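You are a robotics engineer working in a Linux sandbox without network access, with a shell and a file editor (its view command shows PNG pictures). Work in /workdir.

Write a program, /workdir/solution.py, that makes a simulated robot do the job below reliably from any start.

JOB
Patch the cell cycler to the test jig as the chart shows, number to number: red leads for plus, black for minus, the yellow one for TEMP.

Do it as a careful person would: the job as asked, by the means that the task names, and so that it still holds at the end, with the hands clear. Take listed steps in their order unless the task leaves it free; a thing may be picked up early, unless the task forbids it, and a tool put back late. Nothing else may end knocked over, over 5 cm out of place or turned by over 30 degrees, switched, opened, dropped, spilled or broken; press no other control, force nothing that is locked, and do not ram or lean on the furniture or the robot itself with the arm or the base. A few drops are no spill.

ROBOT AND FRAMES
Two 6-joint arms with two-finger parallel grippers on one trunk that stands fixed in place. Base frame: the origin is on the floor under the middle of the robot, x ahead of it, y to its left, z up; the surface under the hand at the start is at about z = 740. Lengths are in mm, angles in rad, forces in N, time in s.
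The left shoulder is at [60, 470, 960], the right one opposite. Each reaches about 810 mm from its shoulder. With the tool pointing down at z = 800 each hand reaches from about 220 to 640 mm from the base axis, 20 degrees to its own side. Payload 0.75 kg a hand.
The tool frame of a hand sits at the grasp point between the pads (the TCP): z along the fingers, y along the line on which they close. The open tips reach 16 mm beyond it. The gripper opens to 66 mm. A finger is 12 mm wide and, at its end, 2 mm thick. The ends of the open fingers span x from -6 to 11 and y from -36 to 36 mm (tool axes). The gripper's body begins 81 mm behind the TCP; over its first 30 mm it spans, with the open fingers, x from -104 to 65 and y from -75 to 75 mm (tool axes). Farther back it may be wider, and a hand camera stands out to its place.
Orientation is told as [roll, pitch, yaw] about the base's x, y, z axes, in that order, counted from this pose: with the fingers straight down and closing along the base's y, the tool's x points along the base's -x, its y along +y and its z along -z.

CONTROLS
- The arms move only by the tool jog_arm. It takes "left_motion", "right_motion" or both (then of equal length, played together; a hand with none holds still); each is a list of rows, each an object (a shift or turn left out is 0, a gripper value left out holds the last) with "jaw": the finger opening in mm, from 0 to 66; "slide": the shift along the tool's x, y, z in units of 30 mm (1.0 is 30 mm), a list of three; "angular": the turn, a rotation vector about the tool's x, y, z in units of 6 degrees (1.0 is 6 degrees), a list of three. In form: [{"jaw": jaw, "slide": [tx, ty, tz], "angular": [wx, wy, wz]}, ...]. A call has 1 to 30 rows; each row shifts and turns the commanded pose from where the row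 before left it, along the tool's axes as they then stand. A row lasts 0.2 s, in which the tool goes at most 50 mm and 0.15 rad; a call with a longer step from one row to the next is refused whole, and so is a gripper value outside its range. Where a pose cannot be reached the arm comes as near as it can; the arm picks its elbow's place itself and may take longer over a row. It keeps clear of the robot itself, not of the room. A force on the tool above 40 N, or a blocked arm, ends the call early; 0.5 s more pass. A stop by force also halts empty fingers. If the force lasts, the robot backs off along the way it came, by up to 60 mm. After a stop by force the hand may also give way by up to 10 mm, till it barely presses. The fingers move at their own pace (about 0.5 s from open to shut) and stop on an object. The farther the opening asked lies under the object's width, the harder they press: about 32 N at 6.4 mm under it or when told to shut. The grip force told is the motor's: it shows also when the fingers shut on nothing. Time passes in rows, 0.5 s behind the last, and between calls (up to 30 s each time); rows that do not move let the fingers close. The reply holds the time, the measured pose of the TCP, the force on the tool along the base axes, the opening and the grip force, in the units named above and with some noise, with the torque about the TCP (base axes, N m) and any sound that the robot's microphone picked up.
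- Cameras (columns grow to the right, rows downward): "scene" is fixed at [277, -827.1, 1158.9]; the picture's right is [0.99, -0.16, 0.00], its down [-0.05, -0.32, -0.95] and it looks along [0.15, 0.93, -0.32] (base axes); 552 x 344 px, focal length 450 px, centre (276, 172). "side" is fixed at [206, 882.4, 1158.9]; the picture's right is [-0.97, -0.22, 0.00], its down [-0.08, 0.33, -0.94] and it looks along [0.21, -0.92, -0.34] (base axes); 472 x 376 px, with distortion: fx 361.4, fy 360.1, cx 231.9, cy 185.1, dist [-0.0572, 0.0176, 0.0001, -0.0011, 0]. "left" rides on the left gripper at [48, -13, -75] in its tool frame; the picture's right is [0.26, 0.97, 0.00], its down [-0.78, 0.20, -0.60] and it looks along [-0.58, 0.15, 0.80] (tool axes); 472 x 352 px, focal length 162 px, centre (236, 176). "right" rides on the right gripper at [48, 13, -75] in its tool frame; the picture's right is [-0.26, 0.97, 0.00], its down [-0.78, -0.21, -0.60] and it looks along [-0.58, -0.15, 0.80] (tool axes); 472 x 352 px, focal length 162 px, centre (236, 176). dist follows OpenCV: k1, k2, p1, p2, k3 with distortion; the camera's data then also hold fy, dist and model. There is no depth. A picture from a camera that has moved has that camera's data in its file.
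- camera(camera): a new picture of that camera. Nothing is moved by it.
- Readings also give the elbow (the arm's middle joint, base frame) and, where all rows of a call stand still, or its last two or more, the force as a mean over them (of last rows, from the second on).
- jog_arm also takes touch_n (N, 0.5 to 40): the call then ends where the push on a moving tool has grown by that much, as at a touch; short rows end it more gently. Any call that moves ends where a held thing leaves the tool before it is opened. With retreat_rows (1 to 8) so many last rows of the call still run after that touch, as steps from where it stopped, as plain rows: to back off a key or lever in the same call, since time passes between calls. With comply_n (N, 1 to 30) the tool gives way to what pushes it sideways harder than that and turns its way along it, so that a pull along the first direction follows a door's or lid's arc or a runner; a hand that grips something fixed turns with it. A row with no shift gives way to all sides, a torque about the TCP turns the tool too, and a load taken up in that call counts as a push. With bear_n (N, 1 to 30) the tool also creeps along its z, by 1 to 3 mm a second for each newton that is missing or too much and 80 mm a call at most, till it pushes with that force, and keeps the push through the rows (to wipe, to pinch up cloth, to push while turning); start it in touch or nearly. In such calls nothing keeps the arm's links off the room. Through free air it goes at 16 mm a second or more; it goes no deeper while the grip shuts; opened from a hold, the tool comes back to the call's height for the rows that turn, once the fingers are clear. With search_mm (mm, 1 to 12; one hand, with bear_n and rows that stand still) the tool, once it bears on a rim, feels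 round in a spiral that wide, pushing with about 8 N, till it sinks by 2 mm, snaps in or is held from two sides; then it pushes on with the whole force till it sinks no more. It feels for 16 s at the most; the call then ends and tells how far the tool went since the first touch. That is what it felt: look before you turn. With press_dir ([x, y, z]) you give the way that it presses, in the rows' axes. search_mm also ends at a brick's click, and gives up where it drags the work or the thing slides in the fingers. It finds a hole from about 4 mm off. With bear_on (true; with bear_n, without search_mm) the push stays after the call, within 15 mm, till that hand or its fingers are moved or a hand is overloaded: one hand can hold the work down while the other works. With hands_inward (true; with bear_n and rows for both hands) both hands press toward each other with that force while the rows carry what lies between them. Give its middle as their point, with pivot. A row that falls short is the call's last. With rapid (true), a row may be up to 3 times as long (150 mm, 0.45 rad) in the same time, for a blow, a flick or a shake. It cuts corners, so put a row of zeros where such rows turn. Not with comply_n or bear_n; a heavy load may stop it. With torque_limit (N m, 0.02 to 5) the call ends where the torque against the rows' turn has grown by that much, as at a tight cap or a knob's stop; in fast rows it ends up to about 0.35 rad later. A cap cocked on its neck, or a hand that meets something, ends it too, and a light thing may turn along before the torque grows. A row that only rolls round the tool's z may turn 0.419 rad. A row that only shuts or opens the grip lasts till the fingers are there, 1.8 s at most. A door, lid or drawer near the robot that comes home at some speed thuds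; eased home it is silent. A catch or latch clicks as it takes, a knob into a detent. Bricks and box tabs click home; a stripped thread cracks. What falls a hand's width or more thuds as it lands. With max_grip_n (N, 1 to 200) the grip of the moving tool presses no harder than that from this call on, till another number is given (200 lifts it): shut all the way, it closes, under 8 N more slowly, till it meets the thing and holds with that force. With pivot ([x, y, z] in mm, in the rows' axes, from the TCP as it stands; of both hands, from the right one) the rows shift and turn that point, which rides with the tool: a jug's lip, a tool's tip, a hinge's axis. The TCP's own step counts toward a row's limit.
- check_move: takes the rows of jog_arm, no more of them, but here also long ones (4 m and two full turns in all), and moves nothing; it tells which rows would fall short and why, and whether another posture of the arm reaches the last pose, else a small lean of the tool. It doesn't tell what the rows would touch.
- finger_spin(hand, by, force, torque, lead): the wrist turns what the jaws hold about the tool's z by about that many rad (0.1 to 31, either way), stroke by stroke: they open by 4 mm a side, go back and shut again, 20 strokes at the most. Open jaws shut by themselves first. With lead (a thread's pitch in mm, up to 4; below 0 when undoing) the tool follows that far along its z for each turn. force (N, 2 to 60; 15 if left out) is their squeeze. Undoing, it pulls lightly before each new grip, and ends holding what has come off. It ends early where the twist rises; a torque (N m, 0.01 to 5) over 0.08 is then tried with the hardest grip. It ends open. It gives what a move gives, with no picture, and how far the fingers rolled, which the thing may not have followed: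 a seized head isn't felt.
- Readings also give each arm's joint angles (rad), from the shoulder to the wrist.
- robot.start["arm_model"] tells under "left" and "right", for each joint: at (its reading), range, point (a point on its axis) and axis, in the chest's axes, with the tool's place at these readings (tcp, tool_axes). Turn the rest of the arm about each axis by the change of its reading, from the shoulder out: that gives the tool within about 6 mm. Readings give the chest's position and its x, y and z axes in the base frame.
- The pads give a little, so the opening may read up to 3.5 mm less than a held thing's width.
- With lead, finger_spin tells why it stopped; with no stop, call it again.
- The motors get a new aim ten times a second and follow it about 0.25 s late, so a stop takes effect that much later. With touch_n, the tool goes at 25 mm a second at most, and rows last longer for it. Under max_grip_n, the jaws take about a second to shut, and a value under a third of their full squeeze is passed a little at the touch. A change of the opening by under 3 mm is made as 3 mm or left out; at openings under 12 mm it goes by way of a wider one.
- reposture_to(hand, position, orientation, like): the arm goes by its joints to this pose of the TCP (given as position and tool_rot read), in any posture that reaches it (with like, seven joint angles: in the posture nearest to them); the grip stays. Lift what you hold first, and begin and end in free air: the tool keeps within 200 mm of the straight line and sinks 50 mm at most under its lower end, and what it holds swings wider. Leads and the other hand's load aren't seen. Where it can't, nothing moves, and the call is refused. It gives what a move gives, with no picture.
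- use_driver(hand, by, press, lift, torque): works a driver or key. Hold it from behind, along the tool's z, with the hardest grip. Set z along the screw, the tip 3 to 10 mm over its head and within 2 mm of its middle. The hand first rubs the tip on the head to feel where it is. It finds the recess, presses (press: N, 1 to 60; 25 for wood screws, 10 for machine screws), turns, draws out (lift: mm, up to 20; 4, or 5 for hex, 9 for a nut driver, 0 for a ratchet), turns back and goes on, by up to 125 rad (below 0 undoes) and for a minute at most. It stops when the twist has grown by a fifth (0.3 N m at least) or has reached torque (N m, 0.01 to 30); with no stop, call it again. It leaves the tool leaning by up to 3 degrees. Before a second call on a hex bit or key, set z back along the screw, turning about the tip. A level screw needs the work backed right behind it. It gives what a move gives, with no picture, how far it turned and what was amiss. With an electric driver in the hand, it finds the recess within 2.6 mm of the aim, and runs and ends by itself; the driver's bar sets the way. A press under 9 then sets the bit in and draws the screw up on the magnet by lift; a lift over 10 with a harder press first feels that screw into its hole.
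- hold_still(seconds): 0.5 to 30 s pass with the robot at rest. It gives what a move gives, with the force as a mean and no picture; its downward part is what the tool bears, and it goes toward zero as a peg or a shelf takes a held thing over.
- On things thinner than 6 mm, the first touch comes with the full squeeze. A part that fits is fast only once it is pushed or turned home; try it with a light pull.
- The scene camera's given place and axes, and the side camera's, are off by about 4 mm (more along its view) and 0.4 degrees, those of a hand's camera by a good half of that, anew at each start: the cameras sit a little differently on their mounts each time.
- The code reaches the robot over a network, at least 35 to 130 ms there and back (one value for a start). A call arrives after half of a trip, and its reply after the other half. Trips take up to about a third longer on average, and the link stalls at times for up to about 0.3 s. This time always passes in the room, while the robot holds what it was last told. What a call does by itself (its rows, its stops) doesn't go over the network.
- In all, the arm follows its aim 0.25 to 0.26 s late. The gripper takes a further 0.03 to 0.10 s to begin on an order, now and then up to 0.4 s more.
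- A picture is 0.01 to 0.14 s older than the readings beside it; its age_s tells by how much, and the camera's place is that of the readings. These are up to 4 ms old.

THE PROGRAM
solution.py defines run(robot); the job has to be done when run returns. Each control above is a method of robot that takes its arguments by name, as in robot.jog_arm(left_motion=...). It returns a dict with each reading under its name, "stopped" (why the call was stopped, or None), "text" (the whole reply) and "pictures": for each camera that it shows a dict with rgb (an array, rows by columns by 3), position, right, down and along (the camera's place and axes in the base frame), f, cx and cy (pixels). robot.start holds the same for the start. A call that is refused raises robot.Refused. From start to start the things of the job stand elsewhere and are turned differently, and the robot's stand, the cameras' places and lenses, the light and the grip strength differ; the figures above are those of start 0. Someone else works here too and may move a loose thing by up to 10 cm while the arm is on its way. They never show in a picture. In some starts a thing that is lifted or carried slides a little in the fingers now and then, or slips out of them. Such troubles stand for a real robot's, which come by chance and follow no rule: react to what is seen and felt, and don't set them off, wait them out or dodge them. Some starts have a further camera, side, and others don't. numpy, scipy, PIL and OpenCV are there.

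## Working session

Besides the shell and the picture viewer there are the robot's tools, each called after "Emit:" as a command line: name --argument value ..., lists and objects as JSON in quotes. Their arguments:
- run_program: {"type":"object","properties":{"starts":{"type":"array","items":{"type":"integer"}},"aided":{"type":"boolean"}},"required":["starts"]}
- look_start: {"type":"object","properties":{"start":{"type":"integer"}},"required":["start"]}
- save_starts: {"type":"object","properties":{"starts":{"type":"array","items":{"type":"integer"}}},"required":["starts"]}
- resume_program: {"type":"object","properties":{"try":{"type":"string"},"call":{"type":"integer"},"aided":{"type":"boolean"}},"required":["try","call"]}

Start 0 reads:
time_s: 0.0
left_position: [407.0, 295.5, 1033.4]
left_tool_rot: [0.003, 0.007, 0.0]
left_force: [-0.2, 0.2, -1.1]
left_wrist_torque: [0.02, 0.0, 0.01]
left_grip_width: 66.1
left_grasp_force: 0.0
left_joint angles: [0.466, 0.105, 0.0, 1.529, 0.0, 1.517, 0.464]
left_elbow: [141.0, 429.0, 1252.1]
right_position: [339.0, -101.8, 1029.2]
right_tool_rot: [-0.011, 0.005, 0.002]
right_force: [-0.5, -0.4, -0.5]
right_wrist_torque: [0.0, 0.03, 0.01]
right_grip_width: 66.1
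right_grasp_force: 0.1
right_joint angles: [0.923, 0.372, 0.0, 1.162, 0.0, 1.62, 0.92]
right_elbow: [159.0, -339.1, 1217.9]
chest position: [-0.1, -0.0, 960.0]
chest axes: [[1.0, 0.0, 0.0], [0.0, 1.0, 0.0], [0.0, 0.0, 1.0]]
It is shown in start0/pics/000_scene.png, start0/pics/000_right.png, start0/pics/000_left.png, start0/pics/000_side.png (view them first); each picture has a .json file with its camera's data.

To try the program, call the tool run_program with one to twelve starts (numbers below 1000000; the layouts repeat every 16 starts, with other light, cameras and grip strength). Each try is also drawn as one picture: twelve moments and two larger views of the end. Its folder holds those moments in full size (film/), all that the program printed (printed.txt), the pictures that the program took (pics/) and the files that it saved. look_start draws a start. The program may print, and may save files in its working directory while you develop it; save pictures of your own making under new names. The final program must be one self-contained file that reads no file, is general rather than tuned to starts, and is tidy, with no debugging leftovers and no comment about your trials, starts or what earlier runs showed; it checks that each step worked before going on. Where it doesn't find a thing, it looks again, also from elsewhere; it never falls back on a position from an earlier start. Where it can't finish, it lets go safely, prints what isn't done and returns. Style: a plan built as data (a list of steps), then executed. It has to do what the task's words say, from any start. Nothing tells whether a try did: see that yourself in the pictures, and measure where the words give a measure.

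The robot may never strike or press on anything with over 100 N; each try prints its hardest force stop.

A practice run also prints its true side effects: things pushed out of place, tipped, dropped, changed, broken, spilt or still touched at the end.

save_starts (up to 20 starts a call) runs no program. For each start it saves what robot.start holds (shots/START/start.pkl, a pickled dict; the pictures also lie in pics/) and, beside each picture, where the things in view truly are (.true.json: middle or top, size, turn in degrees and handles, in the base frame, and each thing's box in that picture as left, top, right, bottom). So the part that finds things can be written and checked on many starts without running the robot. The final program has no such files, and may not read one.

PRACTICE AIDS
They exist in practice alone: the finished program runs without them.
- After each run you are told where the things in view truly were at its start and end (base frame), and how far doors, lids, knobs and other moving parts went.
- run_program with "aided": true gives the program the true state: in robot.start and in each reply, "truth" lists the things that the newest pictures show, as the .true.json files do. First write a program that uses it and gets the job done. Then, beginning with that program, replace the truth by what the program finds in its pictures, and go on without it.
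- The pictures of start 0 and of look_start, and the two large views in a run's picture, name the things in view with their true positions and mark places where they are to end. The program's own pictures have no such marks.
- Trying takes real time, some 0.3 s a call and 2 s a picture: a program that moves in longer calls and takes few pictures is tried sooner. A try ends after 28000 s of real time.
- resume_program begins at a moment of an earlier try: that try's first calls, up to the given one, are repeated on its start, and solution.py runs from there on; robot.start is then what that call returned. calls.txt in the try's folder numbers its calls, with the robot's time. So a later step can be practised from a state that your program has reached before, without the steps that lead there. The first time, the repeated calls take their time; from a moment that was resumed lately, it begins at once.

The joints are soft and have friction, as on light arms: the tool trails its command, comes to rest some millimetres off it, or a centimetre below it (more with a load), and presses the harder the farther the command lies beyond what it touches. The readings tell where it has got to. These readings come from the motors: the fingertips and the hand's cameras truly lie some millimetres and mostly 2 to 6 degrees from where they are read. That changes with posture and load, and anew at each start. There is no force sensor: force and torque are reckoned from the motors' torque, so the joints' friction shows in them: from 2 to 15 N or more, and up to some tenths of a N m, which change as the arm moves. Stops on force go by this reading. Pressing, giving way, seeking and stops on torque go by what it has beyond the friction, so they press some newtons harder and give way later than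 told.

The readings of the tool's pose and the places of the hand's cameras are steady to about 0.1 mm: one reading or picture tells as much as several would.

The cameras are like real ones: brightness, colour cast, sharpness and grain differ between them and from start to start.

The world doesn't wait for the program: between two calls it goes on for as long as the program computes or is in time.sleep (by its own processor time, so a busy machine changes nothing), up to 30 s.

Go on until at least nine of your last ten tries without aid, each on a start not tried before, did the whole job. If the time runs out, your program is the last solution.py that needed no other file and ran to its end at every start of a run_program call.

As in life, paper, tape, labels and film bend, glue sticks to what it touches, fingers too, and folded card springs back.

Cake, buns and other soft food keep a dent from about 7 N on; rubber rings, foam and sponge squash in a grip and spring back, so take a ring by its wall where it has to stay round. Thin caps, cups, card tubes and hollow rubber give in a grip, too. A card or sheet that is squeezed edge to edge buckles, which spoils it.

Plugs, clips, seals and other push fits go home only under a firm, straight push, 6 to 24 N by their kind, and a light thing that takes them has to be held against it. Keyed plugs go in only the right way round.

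```bash
cd /workdir && ls -laR . | head -50 && cat start0/pics/*.json | head -150; nproc; free -g; python3 -V; python3 -c "import cv2, scipy, numpy; print(cv2.__version__, scipy.__version__, numpy.__version__)"
```

```text
.:
total 16
drwxr-xr-x  4 agent agent 4096 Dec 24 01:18 .
drwxr-xr-x 22 root  root  4096 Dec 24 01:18 ..
drwxr-xr-x  2 agent agent 4096 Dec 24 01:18 pics
drwxr-xr-x  3 agent agent 4096 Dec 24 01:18 start0

./pics:
total 8
drwxr-xr-x 2 agent agent 4096 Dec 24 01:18 .
drwxr-xr-x 4 agent agent 4096 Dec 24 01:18 ..

./start0:
total 12
drwxr-xr-x 3 agent agent 4096 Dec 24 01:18 .
drwxr-xr-x 4 agent agent 4096 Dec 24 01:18 ..
drwxr-xr-x 2 agent agent 4096 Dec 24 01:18 pics

./start0/pics:
total 1100
drwxr-xr-x 2 agent agent   4096 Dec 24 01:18 .
drwxr-xr-x 3 agent agent   4096 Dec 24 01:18 ..
-rw-r--r-- 1 agent agent    196 Jan  1  1970 000_left.json
-rw-r--r-- 1 agent agent 248863 Jan  1  1970 000_left.png
-rw-r--r-- 1 agent agent    198 Jan  1  1970 000_right.json
-rw-r--r-- 1 agent agent 265816 Jan  1  1970 000_right.png
-rw-r--r-- 1 agent agent    195 Jan  1  1970 000_scene.json
-rw-r--r-- 1 agent agent 312352 Jan  1  1970 000_scene.png
-rw-r--r-- 1 agent agent    275 Jan  1  1970 000_side.json
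-rw-r--r-- 1 agent agent 268245 Jan  1  1970 000_side.png
{"position": [360.7, 282.8, 1108.2], "right": [-0.2559, 0.9667, 0.0058], "down": [0.7798, 0.2028, 0.5923], "along": [0.5713, 0.1561, -0.8057], "f": 161.7, "cx": 236.0, "cy": 176.0, "age_s": 0.038}{"position": [292.0, -88.3, 1105.0], "right": [0.2537, 0.9672, -0.0105], "down": [0.7791, -0.1979, 0.5949], "along": [0.5733, -0.1591, -0.8038], "f": 161.7, "cx": 236.0, "cy": 176.0, "age_s": 0.038}{"position": [277.0, -827.1, 1158.9], "right": [0.9877, -0.1561, 0.0], "down": [-0.0506, -0.32, -0.9461], "along": [0.1477, 0.9345, -0.3239], "f": 450.5, "cx": 276.0, "cy": 172.0, "age_s": 0.069}{"position": [206.0, 882.4, 1158.9], "right": [-0.9746, -0.2238, 0.0], "down": [-0.0753, 0.328, -0.9417], "along": [0.2107, -0.9178, -0.3365], "f": 361.4, "cx": 231.9, "cy": 185.1, "fy": 360.1, "dist": [-0.0572, 0.0176, 0.0001, -0.0011, 0], "model": "radial", "age_s": 0.075}2
               total        used        free      shared  buff/cache   available
Mem:               3           0           3           0           0           3
Swap:              0           0           0
Python 3.13.15
4.12.0 1.16.1 2.3.5
```

View /workdir/start0/pics/000_scene.png

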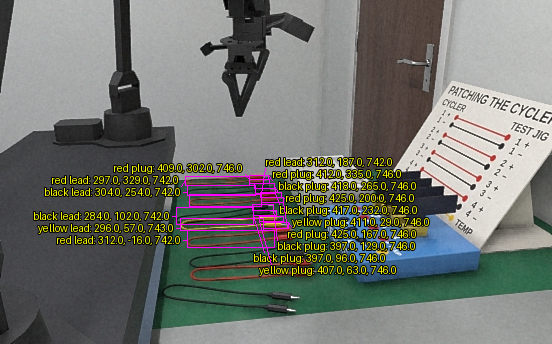

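View /workdir/start0/pics/000_right.png

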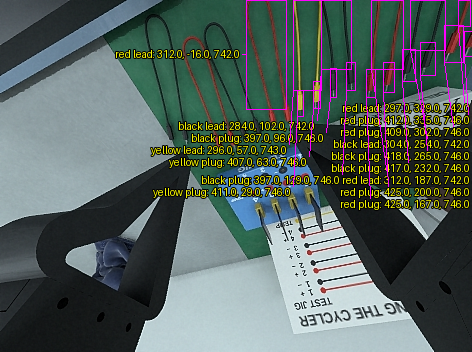

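View /workdir/start0/pics/000_left.png

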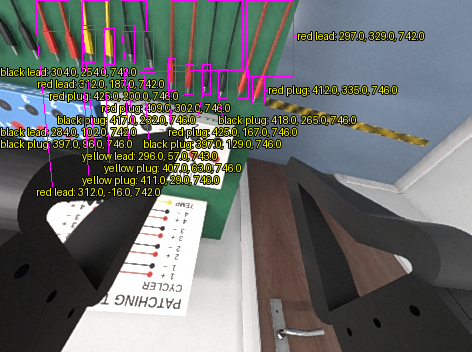

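View /workdir/start0/pics/000_side.png

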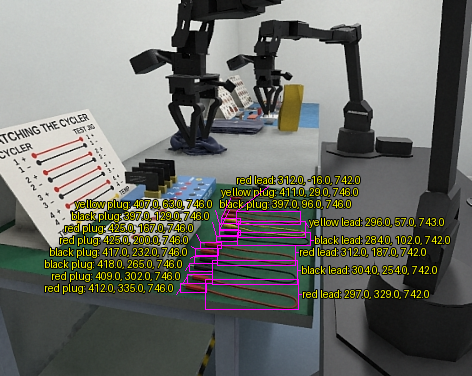

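Emit:
save_starts --starts '[0,1,2,3,4,5,6,7,8,9,10,11,12,13,14,15]'

```text
shots/0: start.pkl, pics/000_scene.true.json, pics/000_right.true.json, pics/000_left.true.json, pics/000_side.true.json
shots/1: start.pkl, pics/000_scene.true.json, pics/000_right.true.json, pics/000_left.true.json, pics/000_side.true.json
shots/2: start.pkl, pics/000_scene.true.json, pics/000_right.true.json, pics/000_left.true.json, pics/000_side.true.json
shots/3: start.pkl, pics/000_scene.true.json, pics/000_right.true.json, pics/000_left.true.json, pics/000_side.true.json
shots/4: start.pkl, pics/000_scene.true.json, pics/000_right.true.json, pics/000_left.true.json, pics/000_side.true.json
shots/5: start.pkl, pics/000_scene.true.json, pics/000_right.true.json, pics/000_left.true.json, pics/000_side.true.json
shots/6: start.pkl, pics/000_scene.true.json, pics/000_right.true.json, pics/000_left.true.json, pics/000_side.true.json
shots/7: start.pkl, pics/000_scene.true.json, pics/000_right.true.json, pics/000_left.true.json, pics/000_side.true.json
shots/8: start.pkl, pics/000_scene.true.json, pics/000_right.true.json, pics/000_left.true.json, pics/000_side.true.json
shots/9: start.pkl, pics/000_scene.true.json, pics/000_right.true.json, pics/000_left.true.json, pics/000_side.true.json
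shots/10: start.pkl, pics/000_scene.true.json, pics/000_right.true.json, pics/000_left.true.json, pics/000_side.true.json
shots/11: start.pkl, pics/000_scene.true.json, pics/000_right.true.json, pics/000_left.true.json, pics/000_side.true.json
shots/12: start.pkl, pics/000_scene.true.json, pics/000_right.true.json, pics/000_left.true.json, pics/000_side.true.json
shots/13: start.pkl, pics/000_scene.true.json, pics/000_right.true.json, pics/000_left.true.json, pics/000_side.true.json
shots/14: start.pkl, pics/000_scene.true.json, pics/000_right.true.json, pics/000_left.true.json, pics/000_side.true.json
shots/15: start.pkl, pics/000_scene.true.json, pics/000_right.true.json, pics/000_left.true.json, pics/000_side.true.json
```

```bash
cd /workdir && ls -R shots/0 && cat shots/0/pics/000_scene.true.json; echo; cat shots/0/pics/000_left.true.json; python3 -c "
import pickle
d=pickle.load(open('shots/0/start.pkl','rb'))
for k,v in d.items():
    if k!='pictures': print(k,repr(v))
for k,v in d['pictures'].items():
    print(k,{a:(b if a!='rgb' else b.shape) for a,b in v.items()})
"
```

```text
shots/0:
pics
start.pkl

shots/0/pics:
000_left.json
000_left.png
000_left.true.json
000_right.json
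000_right.png
000_right.true.json
000_scene.json
000_scene.png
000_scene.true.json
000_side.json
000_side.png
000_side.true.json
{"time_s": 0.0, "things": [{"name": "red lead", "centre": [297.0, 329.0, 742.0], "corners": [[219.0, 324.0, 742.0], [385.0, 305.0, 746.0], [388.0, 337.0, 746.0], [221.0, 347.0, 742.0]], "top_z": 746.0, "box": [185, 176, 249, 185]}, {"name": "red plug", "centre": [412.0, 335.0, 746.0], "size": [12.0, 12.0, 52.0], "yaw": 85.0, "tilt": 90, "foot_top_z": [740.0, 752.0], "box": [249, 175, 268, 179]}, {"name": "red plug", "centre": [409.0, 302.0, 746.0], "size": [12.0, 12.0, 52.0], "yaw": 85.0, "tilt": 90, "foot_top_z": [740.0, 752.0], "box": [249, 179, 269, 183]}, {"name": "black lead", "centre": [304.0, 254.0, 742.0], "corners": [[227.0, 245.0, 742.0], [393.0, 233.0, 746.0], [394.0, 266.0, 746.0], [227.0, 268.0, 742.0]], "top_z": 746.0, "box": [187, 185, 255, 195]}, {"name": "black plug", "centre": [418.0, 265.0, 746.0], "size": [12.0, 12.0, 52.0], "yaw": 88.0, "tilt": 90, "foot_top_z": [740.0, 752.0], "box": [254, 183, 274, 188]}, {"name": "black plug", "centre": [417.0, 232.0, 746.0], "size": [12.0, 12.0, 52.0], "yaw": 88.0, "tilt": 90, "foot_top_z": [740.0, 752.0], "box": [255, 188, 275, 193]}, {"name": "red lead", "centre": [312.0, 187.0, 742.0], "corners": [[233.0, 177.0, 742.0], [401.0, 168.0, 746.0], [401.0, 201.0, 746.0], [234.0, 201.0, 742.0]], "top_z": 746.0, "box": [189, 194, 261, 206]}, {"name": "red plug", "centre": [425.0, 200.0, 746.0], "size": [12.0, 12.0, 52.0], "yaw": 88.0, "tilt": 90, "foot_top_z": [740.0, 752.0], "box": [260, 192, 281, 197]}, {"name": "red plug", "centre": [425.0, 167.0, 746.0], "size": [12.0, 12.0, 52.0], "yaw": 88.0, "tilt": 90, "foot_top_z": [740.0, 752.0], "box": [261, 197, 283, 202]}, {"name": "black lead",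 "centre": [284.0, 102.0, 742.0], "corners": [[206.0, 106.0, 742.0], [207.0, 83.0, 742.0], [373.0, 96.0, 746.0], [373.0, 126.0, 746.0]], "top_z": 746.0, "box": [176, 207, 253, 224]}, {"name": "black plug", "centre": [397.0, 129.0, 746.0], "size": [12.0, 12.0, 52.0], "yaw": 97.0, "tilt": 90, "foot_top_z": [740.0, 752.0], "box": [252, 204, 273, 210]}, {"name": "black plug", "centre": [397.0, 96.0, 746.0], "size": [12.0, 12.0, 52.0], "yaw": 90.0, "tilt": 90, "foot_top_z": [740.0, 752.0], "box": [253, 210, 276, 215]}, {"name": "yellow lead", "centre": [296.0, 57.0, 743.0], "corners": [[217.0, 50.0, 743.0], [387.0, 32.0, 746.0], [383.0, 66.0, 746.0], [220.0, 74.0, 745.0]], "top_z": 746.0, "box": [180, 218, 263, 230]}, {"name": "yellow plug", "centre": [407.0, 63.0, 746.0], "size": [12.0, 12.0, 52.0], "yaw": 82.0, "tilt": 90, "foot_top_z": [739.0, 752.0], "box": [259, 216, 283, 221]}, {"name": "yellow plug", "centre": [411.0, 29.0, 746.0], "size": [12.0, 12.0, 52.0], "yaw": 84.0, "tilt": 90, "foot_top_z": [739.0, 752.0], "box": [263, 222, 288, 228]}, {"name": "red lead", "centre": [312.0, -16.0, 742.0], "corners": [[234.0, -4.0, 742.0], [234.0, -28.0, 742.0], [401.0, -32.0, 746.0], [401.0, 0.0, 746.0]], "top_z": 746.0, "box": [187, 230, 274, 247]}]}
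{"time_s": 0.0, "things": [{"name": "red lead", "centre": [297.0, 329.0, 742.0], "corners": [[219.0, 324.0, 742.0], [385.0, 305.0, 746.0], [388.0, 337.0, 746.0], [221.0, 347.0, 742.0]], "top_z": 746.0, "box": [246, 0, 293, 76]}, {"name": "red plug", "centre": [412.0, 335.0, 746.0], "size": [12.0, 12.0, 52.0], "yaw": 85.0, "tilt": 90, "foot_top_z": [740.0, 752.0], "box": [252, 76, 264, 103]}, {"name": "red plug", "centre": [409.0, 302.0, 746.0], "size": [12.0, 12.0, 52.0], "yaw": 85.0, "tilt": 90, "foot_top_z": [740.0, 752.0], "box": [237, 69, 248, 98]}, {"name": "black lead", "centre": [304.0, 254.0, 742.0], "corners": [[227.0, 245.0, 742.0], [393.0, 233.0, 746.0], [394.0, 266.0, 746.0], [227.0, 268.0, 742.0]], "top_z": 746.0, "box": [207, 0, 242, 70]}, {"name": "black plug", "centre": [418.0, 265.0, 746.0], "size": [12.0, 12.0, 52.0], "yaw": 88.0, "tilt": 90, "foot_top_z": [740.0, 752.0], "box": [218, 69, 227, 98]}, {"name": "black plug", "centre": [417.0, 232.0, 746.0], "size": [12.0, 12.0, 52.0], "yaw": 88.0, "tilt": 90, "foot_top_z": [740.0, 752.0], "box": [202, 64, 210, 94]}, {"name": "red lead", "centre": [312.0, 187.0, 742.0], "corners": [[233.0, 177.0, 742.0], [401.0, 168.0, 746.0], [401.0, 201.0, 746.0], [234.0, 201.0, 742.0]], "top_z": 746.0, "box": [171, 0, 197, 65]}, {"name": "red plug", "centre": [425.0, 200.0, 746.0], "size": [12.0, 12.0, 52.0], "yaw": 88.0, "tilt": 90, "foot_top_z": [740.0, 752.0], "box": [185, 64, 193, 94]}, {"name": "red plug", "centre": [425.0, 167.0, 746.0], "size": [12.0, 12.0, 52.0], "yaw": 88.0, "tilt": 90, "foot_top_z": [740.0, 752.0], "box": [168, 58, 175, 90]}, {"name": "black lead", "centre": [284.0, 102.0, 742.0], "corners": [[206.0, 106.0, 742.0], [207.0, 83.0, 742.0], [373.0, 96.0, 746.0], [373.0, 126.0, 746.0]], "top_z": 746.0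, "box": [121, 0, 146, 31]}, {"name": "black plug", "centre": [397.0, 129.0, 746.0], "size": [12.0, 12.0, 52.0], "yaw": 97.0, "tilt": 90, "foot_top_z": [740.0, 752.0], "box": [143, 31, 153, 68]}, {"name": "black plug", "centre": [397.0, 96.0, 746.0], "size": [12.0, 12.0, 52.0], "yaw": 90.0, "tilt": 90, "foot_top_z": [740.0, 752.0], "box": [123, 25, 134, 63]}, {"name": "yellow lead", "centre": [296.0, 57.0, 743.0], "corners": [[217.0, 50.0, 743.0], [387.0, 32.0, 746.0], [383.0, 66.0, 746.0], [220.0, 74.0, 745.0]], "top_z": 746.0, "box": [82, 0, 109, 29]}, {"name": "yellow plug", "centre": [407.0, 63.0, 746.0], "size": [12.0, 12.0, 52.0], "yaw": 82.0, "tilt": 90, "foot_top_z": [739.0, 752.0], "box": [104, 28, 114, 64]}, {"name": "yellow plug", "centre": [411.0, 29.0, 746.0], "size": [12.0, 12.0, 52.0], "yaw": 84.0, "tilt": 90, "foot_top_z": [739.0, 752.0], "box": [82, 25, 95, 62]}, {"name": "red lead", "centre": [312.0, -16.0, 742.0], "corners": [[234.0, -4.0, 742.0], [234.0, -28.0, 742.0], [401.0, -32.0, 746.0], [401.0, 0.0, 746.0]], "top_z": 746.0, "box": [36, 0, 69, 31]}]}stopped None
text 'time_s: 0.0\nleft_position: [407.0, 295.5, 1033.4]\nleft_tool_rot: [0.003, 0.007, 0.0]\nleft_force: [-0.2, 0.2, -1.1]\nleft_wrist_torque: [0.02, 0.0, 0.01]\nleft_grip_width: 66.1\nleft_grasp_force: 0.0\nleft_joint angles: [0.466, 0.105, 0.0, 1.529, 0.0, 1.517, 0.464]\nleft_elbow: [141.0, 429.0, 1252.1]\nright_position: [339.0, -101.8, 1029.2]\nright_tool_rot: [-0.011, 0.005, 0.002]\nright_force: [-0.5, -0.4, -0.5]\nright_wrist_torque: [0.0, 0.03, 0.01]\nright_grip_width: 66.1\nright_grasp_force: 0.1\nright_joint angles: [0.923, 0.372, 0.0, 1.162, 0.0, 1.62, 0.92]\nright_elbow: [159.0, -339.1, 1217.9]\nchest position: [-0.1, -0.0, 960.0]\nchest axes: [[1.0, 0.0, 0.0], [0.0, 1.0, 0.0],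 [0.0, 0.0, 1.0]]'
time_s 0.0
left_position [407.0, 295.5, 1033.4]
left_tool_rot [0.003, 0.007, 0.0]
left_force [-0.2, 0.2, -1.1]
left_wrist_torque [0.02, 0.0, 0.01]
left_grip_width 66.1
left_grasp_force 0.0
left_joint angles [0.466, 0.105, 0.0, 1.529, 0.0, 1.517, 0.464]
left_elbow [141.0, 429.0, 1252.1]
right_position [339.0, -101.8, 1029.2]
right_tool_rot [-0.011, 0.005, 0.002]
right_force [-0.5, -0.4, -0.5]
right_wrist_torque [0.0, 0.03, 0.01]
right_grip_width 66.1
right_grasp_force 0.1
right_joint angles [0.923, 0.372, 0.0, 1.162, 0.0, 1.62, 0.92]
right_elbow [159.0, -339.1, 1217.9]
chest position [-0.1, -0.0, 960.0]
chest axes [[1.0, 0.0, 0.0], [0.0, 1.0, 0.0], [0.0, 0.0, 1.0]]
arm_model {'left': {'at': [0.46618, 0.10524, 0.0, 1.52873, 0.0, 1.51721, 0.46478], 'range': [[-3.05433, 3.05433], [-1.81514, 1.22173], [0.0, 0.0], [0.03491, 3.10669], [-3.05433, 3.05433], [-1.8326, 2.19911], [-3.05433, 3.05433]], 'point': [[60.0, 470.0, -48.0], [60.0, 470.0, 0.0], [60.0, 470.0, 0.0], [141.0, 429.2, 292.1], [319.3, 339.5, 279.5], [408.5, 294.6, 273.1], [407.6, 295.1, 168.4]], 'axis': [[0.0, 0.0, -1.0], [0.4495, 0.8933, 0.0], [0.0, 0.0, 0.0], [0.4495, 0.8933, 0.0], [-0.8915, 0.4486, 0.0632], [0.4495, 0.8933, 0.0], [0.0086, -0.0044, 1.0]], 'slides': [False, False, False, False, False, False, False], 'tcp': [406.9, 295.5, 73.4], 'tool_axes': [[-1.0, 0.0006, 0.0078], [0.0007, 1.0, 0.0044], [-0.0078, 0.0044, -1.0]]}, 'right': {'at': [0.92276, 0.3721, 0.0, 1.16152, -0.00052, 1.61984, 0.92031], 'range': [[-3.05433, 3.05433], [-1.81514, 1.22173], [0.0, 0.0], [0.03491, 3.10669], [-3.05433, 3.05433], [-1.8326, 2.19911], [-3.05433, 3.05433]], 'point': [[60.0, -470.0, -48.1], [60.0, -470.0, 0.0], [60.0, -470.0, 0.0], [159.3, -338.8, 257.8], [280.0, -179.5, 265.2], [340.3, -99.8, 268.9], [339.6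, -100.8, 164.2]], 'axis': [[0.0, 0.0, 1.0], [-0.7972, 0.6037, 0.0], [0.0, 0.0, 0.0], [-0.7972, 0.6037, 0.0], [0.6033, 0.7967, 0.0371], [-0.7972, 0.6037, -0.0005], [-0.0067, -0.0098, -0.9999]], 'slides': [False, False, False, False, False, False, False], 'tcp': [339.0, -101.8, 69.2], 'tool_axes': [[-1.0, -0.0015, 0.0059], [-0.0016, 1.0, -0.0097], [-0.0059, -0.0097, -0.9999]]}}
scene {'position': array([ 277. , -827.1, 1158.9]), 'right': array([ 0.9877, -0.1561,  0.    ]), 'down': array([-0.0506, -0.32  , -0.9461]), 'along': array([ 0.1477,  0.9345, -0.3239]), 'f': 450.5, 'cx': 276.0, 'cy': 172.0, 'age_s': 0.069, 'rgb': (344, 552, 3)}
right {'position': array([ 292. ,  -88.3, 1105. ]), 'right': array([ 0.2537,  0.9672, -0.0105]), 'down': array([ 0.7791, -0.1979,  0.5949]), 'along': array([ 0.5733, -0.1591, -0.8038]), 'f': 161.7, 'cx': 236.0, 'cy': 176.0, 'age_s': 0.038, 'rgb': (352, 472, 3)}
left {'position': array([ 360.7,  282.8, 1108.2]), 'right': array([-0.2559,  0.9667,  0.0058]), 'down': array([0.7798, 0.2028, 0.5923]), 'along': array([ 0.5713,  0.1561, -0.8057]), 'f': 161.7, 'cx': 236.0, 'cy': 176.0, 'age_s': 0.038, 'rgb': (352, 472, 3)}
side {'position': array([ 206. ,  882.4, 1158.9]), 'right': array([-0.9746, -0.2238,  0.    ]), 'down': array([-0.0753,  0.328 , -0.9417]), 'along': array([ 0.2107, -0.9178, -0.3365]), 'f': 361.4, 'cx': 231.9, 'cy': 185.1, 'fy': 360.1, 'dist': array([-0.0572,  0.0176,  0.0001, -0.0011,  0.    ]), 'model': 'radial', 'age_s': 0.075, 'rgb': (376, 472, 3)}
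```

```bash
cd /workdir && mkdir -p v && cat > mont.py <<'E'
import sys, cv2, numpy as np
def mont(files, out, cols=2, s=1.0):
    ims=[cv2.imread(f) if isinstance(f,str) else f for f in files]
    ims=[cv2.resize(i,None,fx=s,fy=s,interpolation=cv2.INTER_CUBIC) for i in ims]
    h=max(i.shape[0] for i in ims); w=max(i.shape[1] for i in ims)
    rows=(len(ims)+cols-1)//cols
    M=np.zeros((rows*h,cols*w,3),np.uint8)
    for k,i in enumerate(ims):
        M[k//cols*h:k//cols*h+i.shape[0],k%cols*w:k%cols*w+i.shape[1]]=i
        if isinstance(files[k],str): cv2.putText(M,files[k][-28:],(k%cols*w+3,k//cols*h+12),0,0.4,(0,255,255),1)
    cv2.imwrite(out,M)
if __name__=='__main__':
    mont(sys.argv[4:],sys.argv[1],int(sys.argv[2]),float(sys.argv[3]))
E
python3 mont.py v/a.png 2 1.8 shots/0/pics/000_{scene,side,left,right}.png
python3 mont.py v/b.png 3 1.1 shots/{0,1,2,3,4,5,6,7,8}/pics/000_scene.png
python3 mont.py v/c.png 3 1.1 shots/{9,10,11,12,13,14,15}/pics/000_scene.png
python3 - <<'E'
import json,glob
for s in range(16):
    T={}
    for f in glob.glob(f'shots/{s}/pics/*.true.json'):
        for t in json.load(open(f))['things']:
            t.pop('box',None); T[json.dumps(t)]=t
    print(s,len(T),sorted(set(t['name'] for t in T.values())))
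E
```

```text
0 16 ['black lead', 'black plug', 'red lead', 'red plug', 'yellow lead', 'yellow plug']
1 16 ['black lead', 'black plug', 'red lead', 'red plug', 'yellow lead', 'yellow plug']
2 16 ['black lead', 'black plug', 'red lead', 'red plug', 'yellow lead', 'yellow plug']
3 16 ['black lead', 'black plug', 'red lead', 'red plug', 'yellow lead', 'yellow plug']
4 16 ['black lead', 'black plug', 'red lead', 'red plug', 'yellow lead', 'yellow plug']
5 16 ['black lead', 'black plug', 'red lead', 'red plug', 'yellow lead', 'yellow plug']
6 16 ['black lead', 'black plug', 'red lead', 'red plug', 'yellow lead', 'yellow plug']
7 16 ['black lead', 'black plug', 'red lead', 'red plug', 'yellow lead', 'yellow plug']
8 16 ['black lead', 'black plug', 'red lead', 'red plug', 'yellow lead', 'yellow plug']
9 16 ['black lead', 'black plug', 'red lead', 'red plug', 'yellow lead', 'yellow plug']
10 16 ['black lead', 'black plug', 'red lead', 'red plug', 'yellow lead', 'yellow plug']
11 16 ['black lead', 'black plug', 'red lead', 'red plug', 'yellow lead', 'yellow plug']
12 16 ['black lead', 'black plug', 'red lead', 'red plug', 'yellow lead', 'yellow plug']
13 16 ['black lead', 'black plug', 'red lead', 'red plug', 'yellow lead', 'yellow plug']
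14 16 ['black lead', 'black plug', 'red lead', 'red plug', 'yellow lead', 'yellow plug']
15 16 ['black lead', 'black plug', 'red lead', 'red plug', 'yellow lead', 'yellow plug']
```

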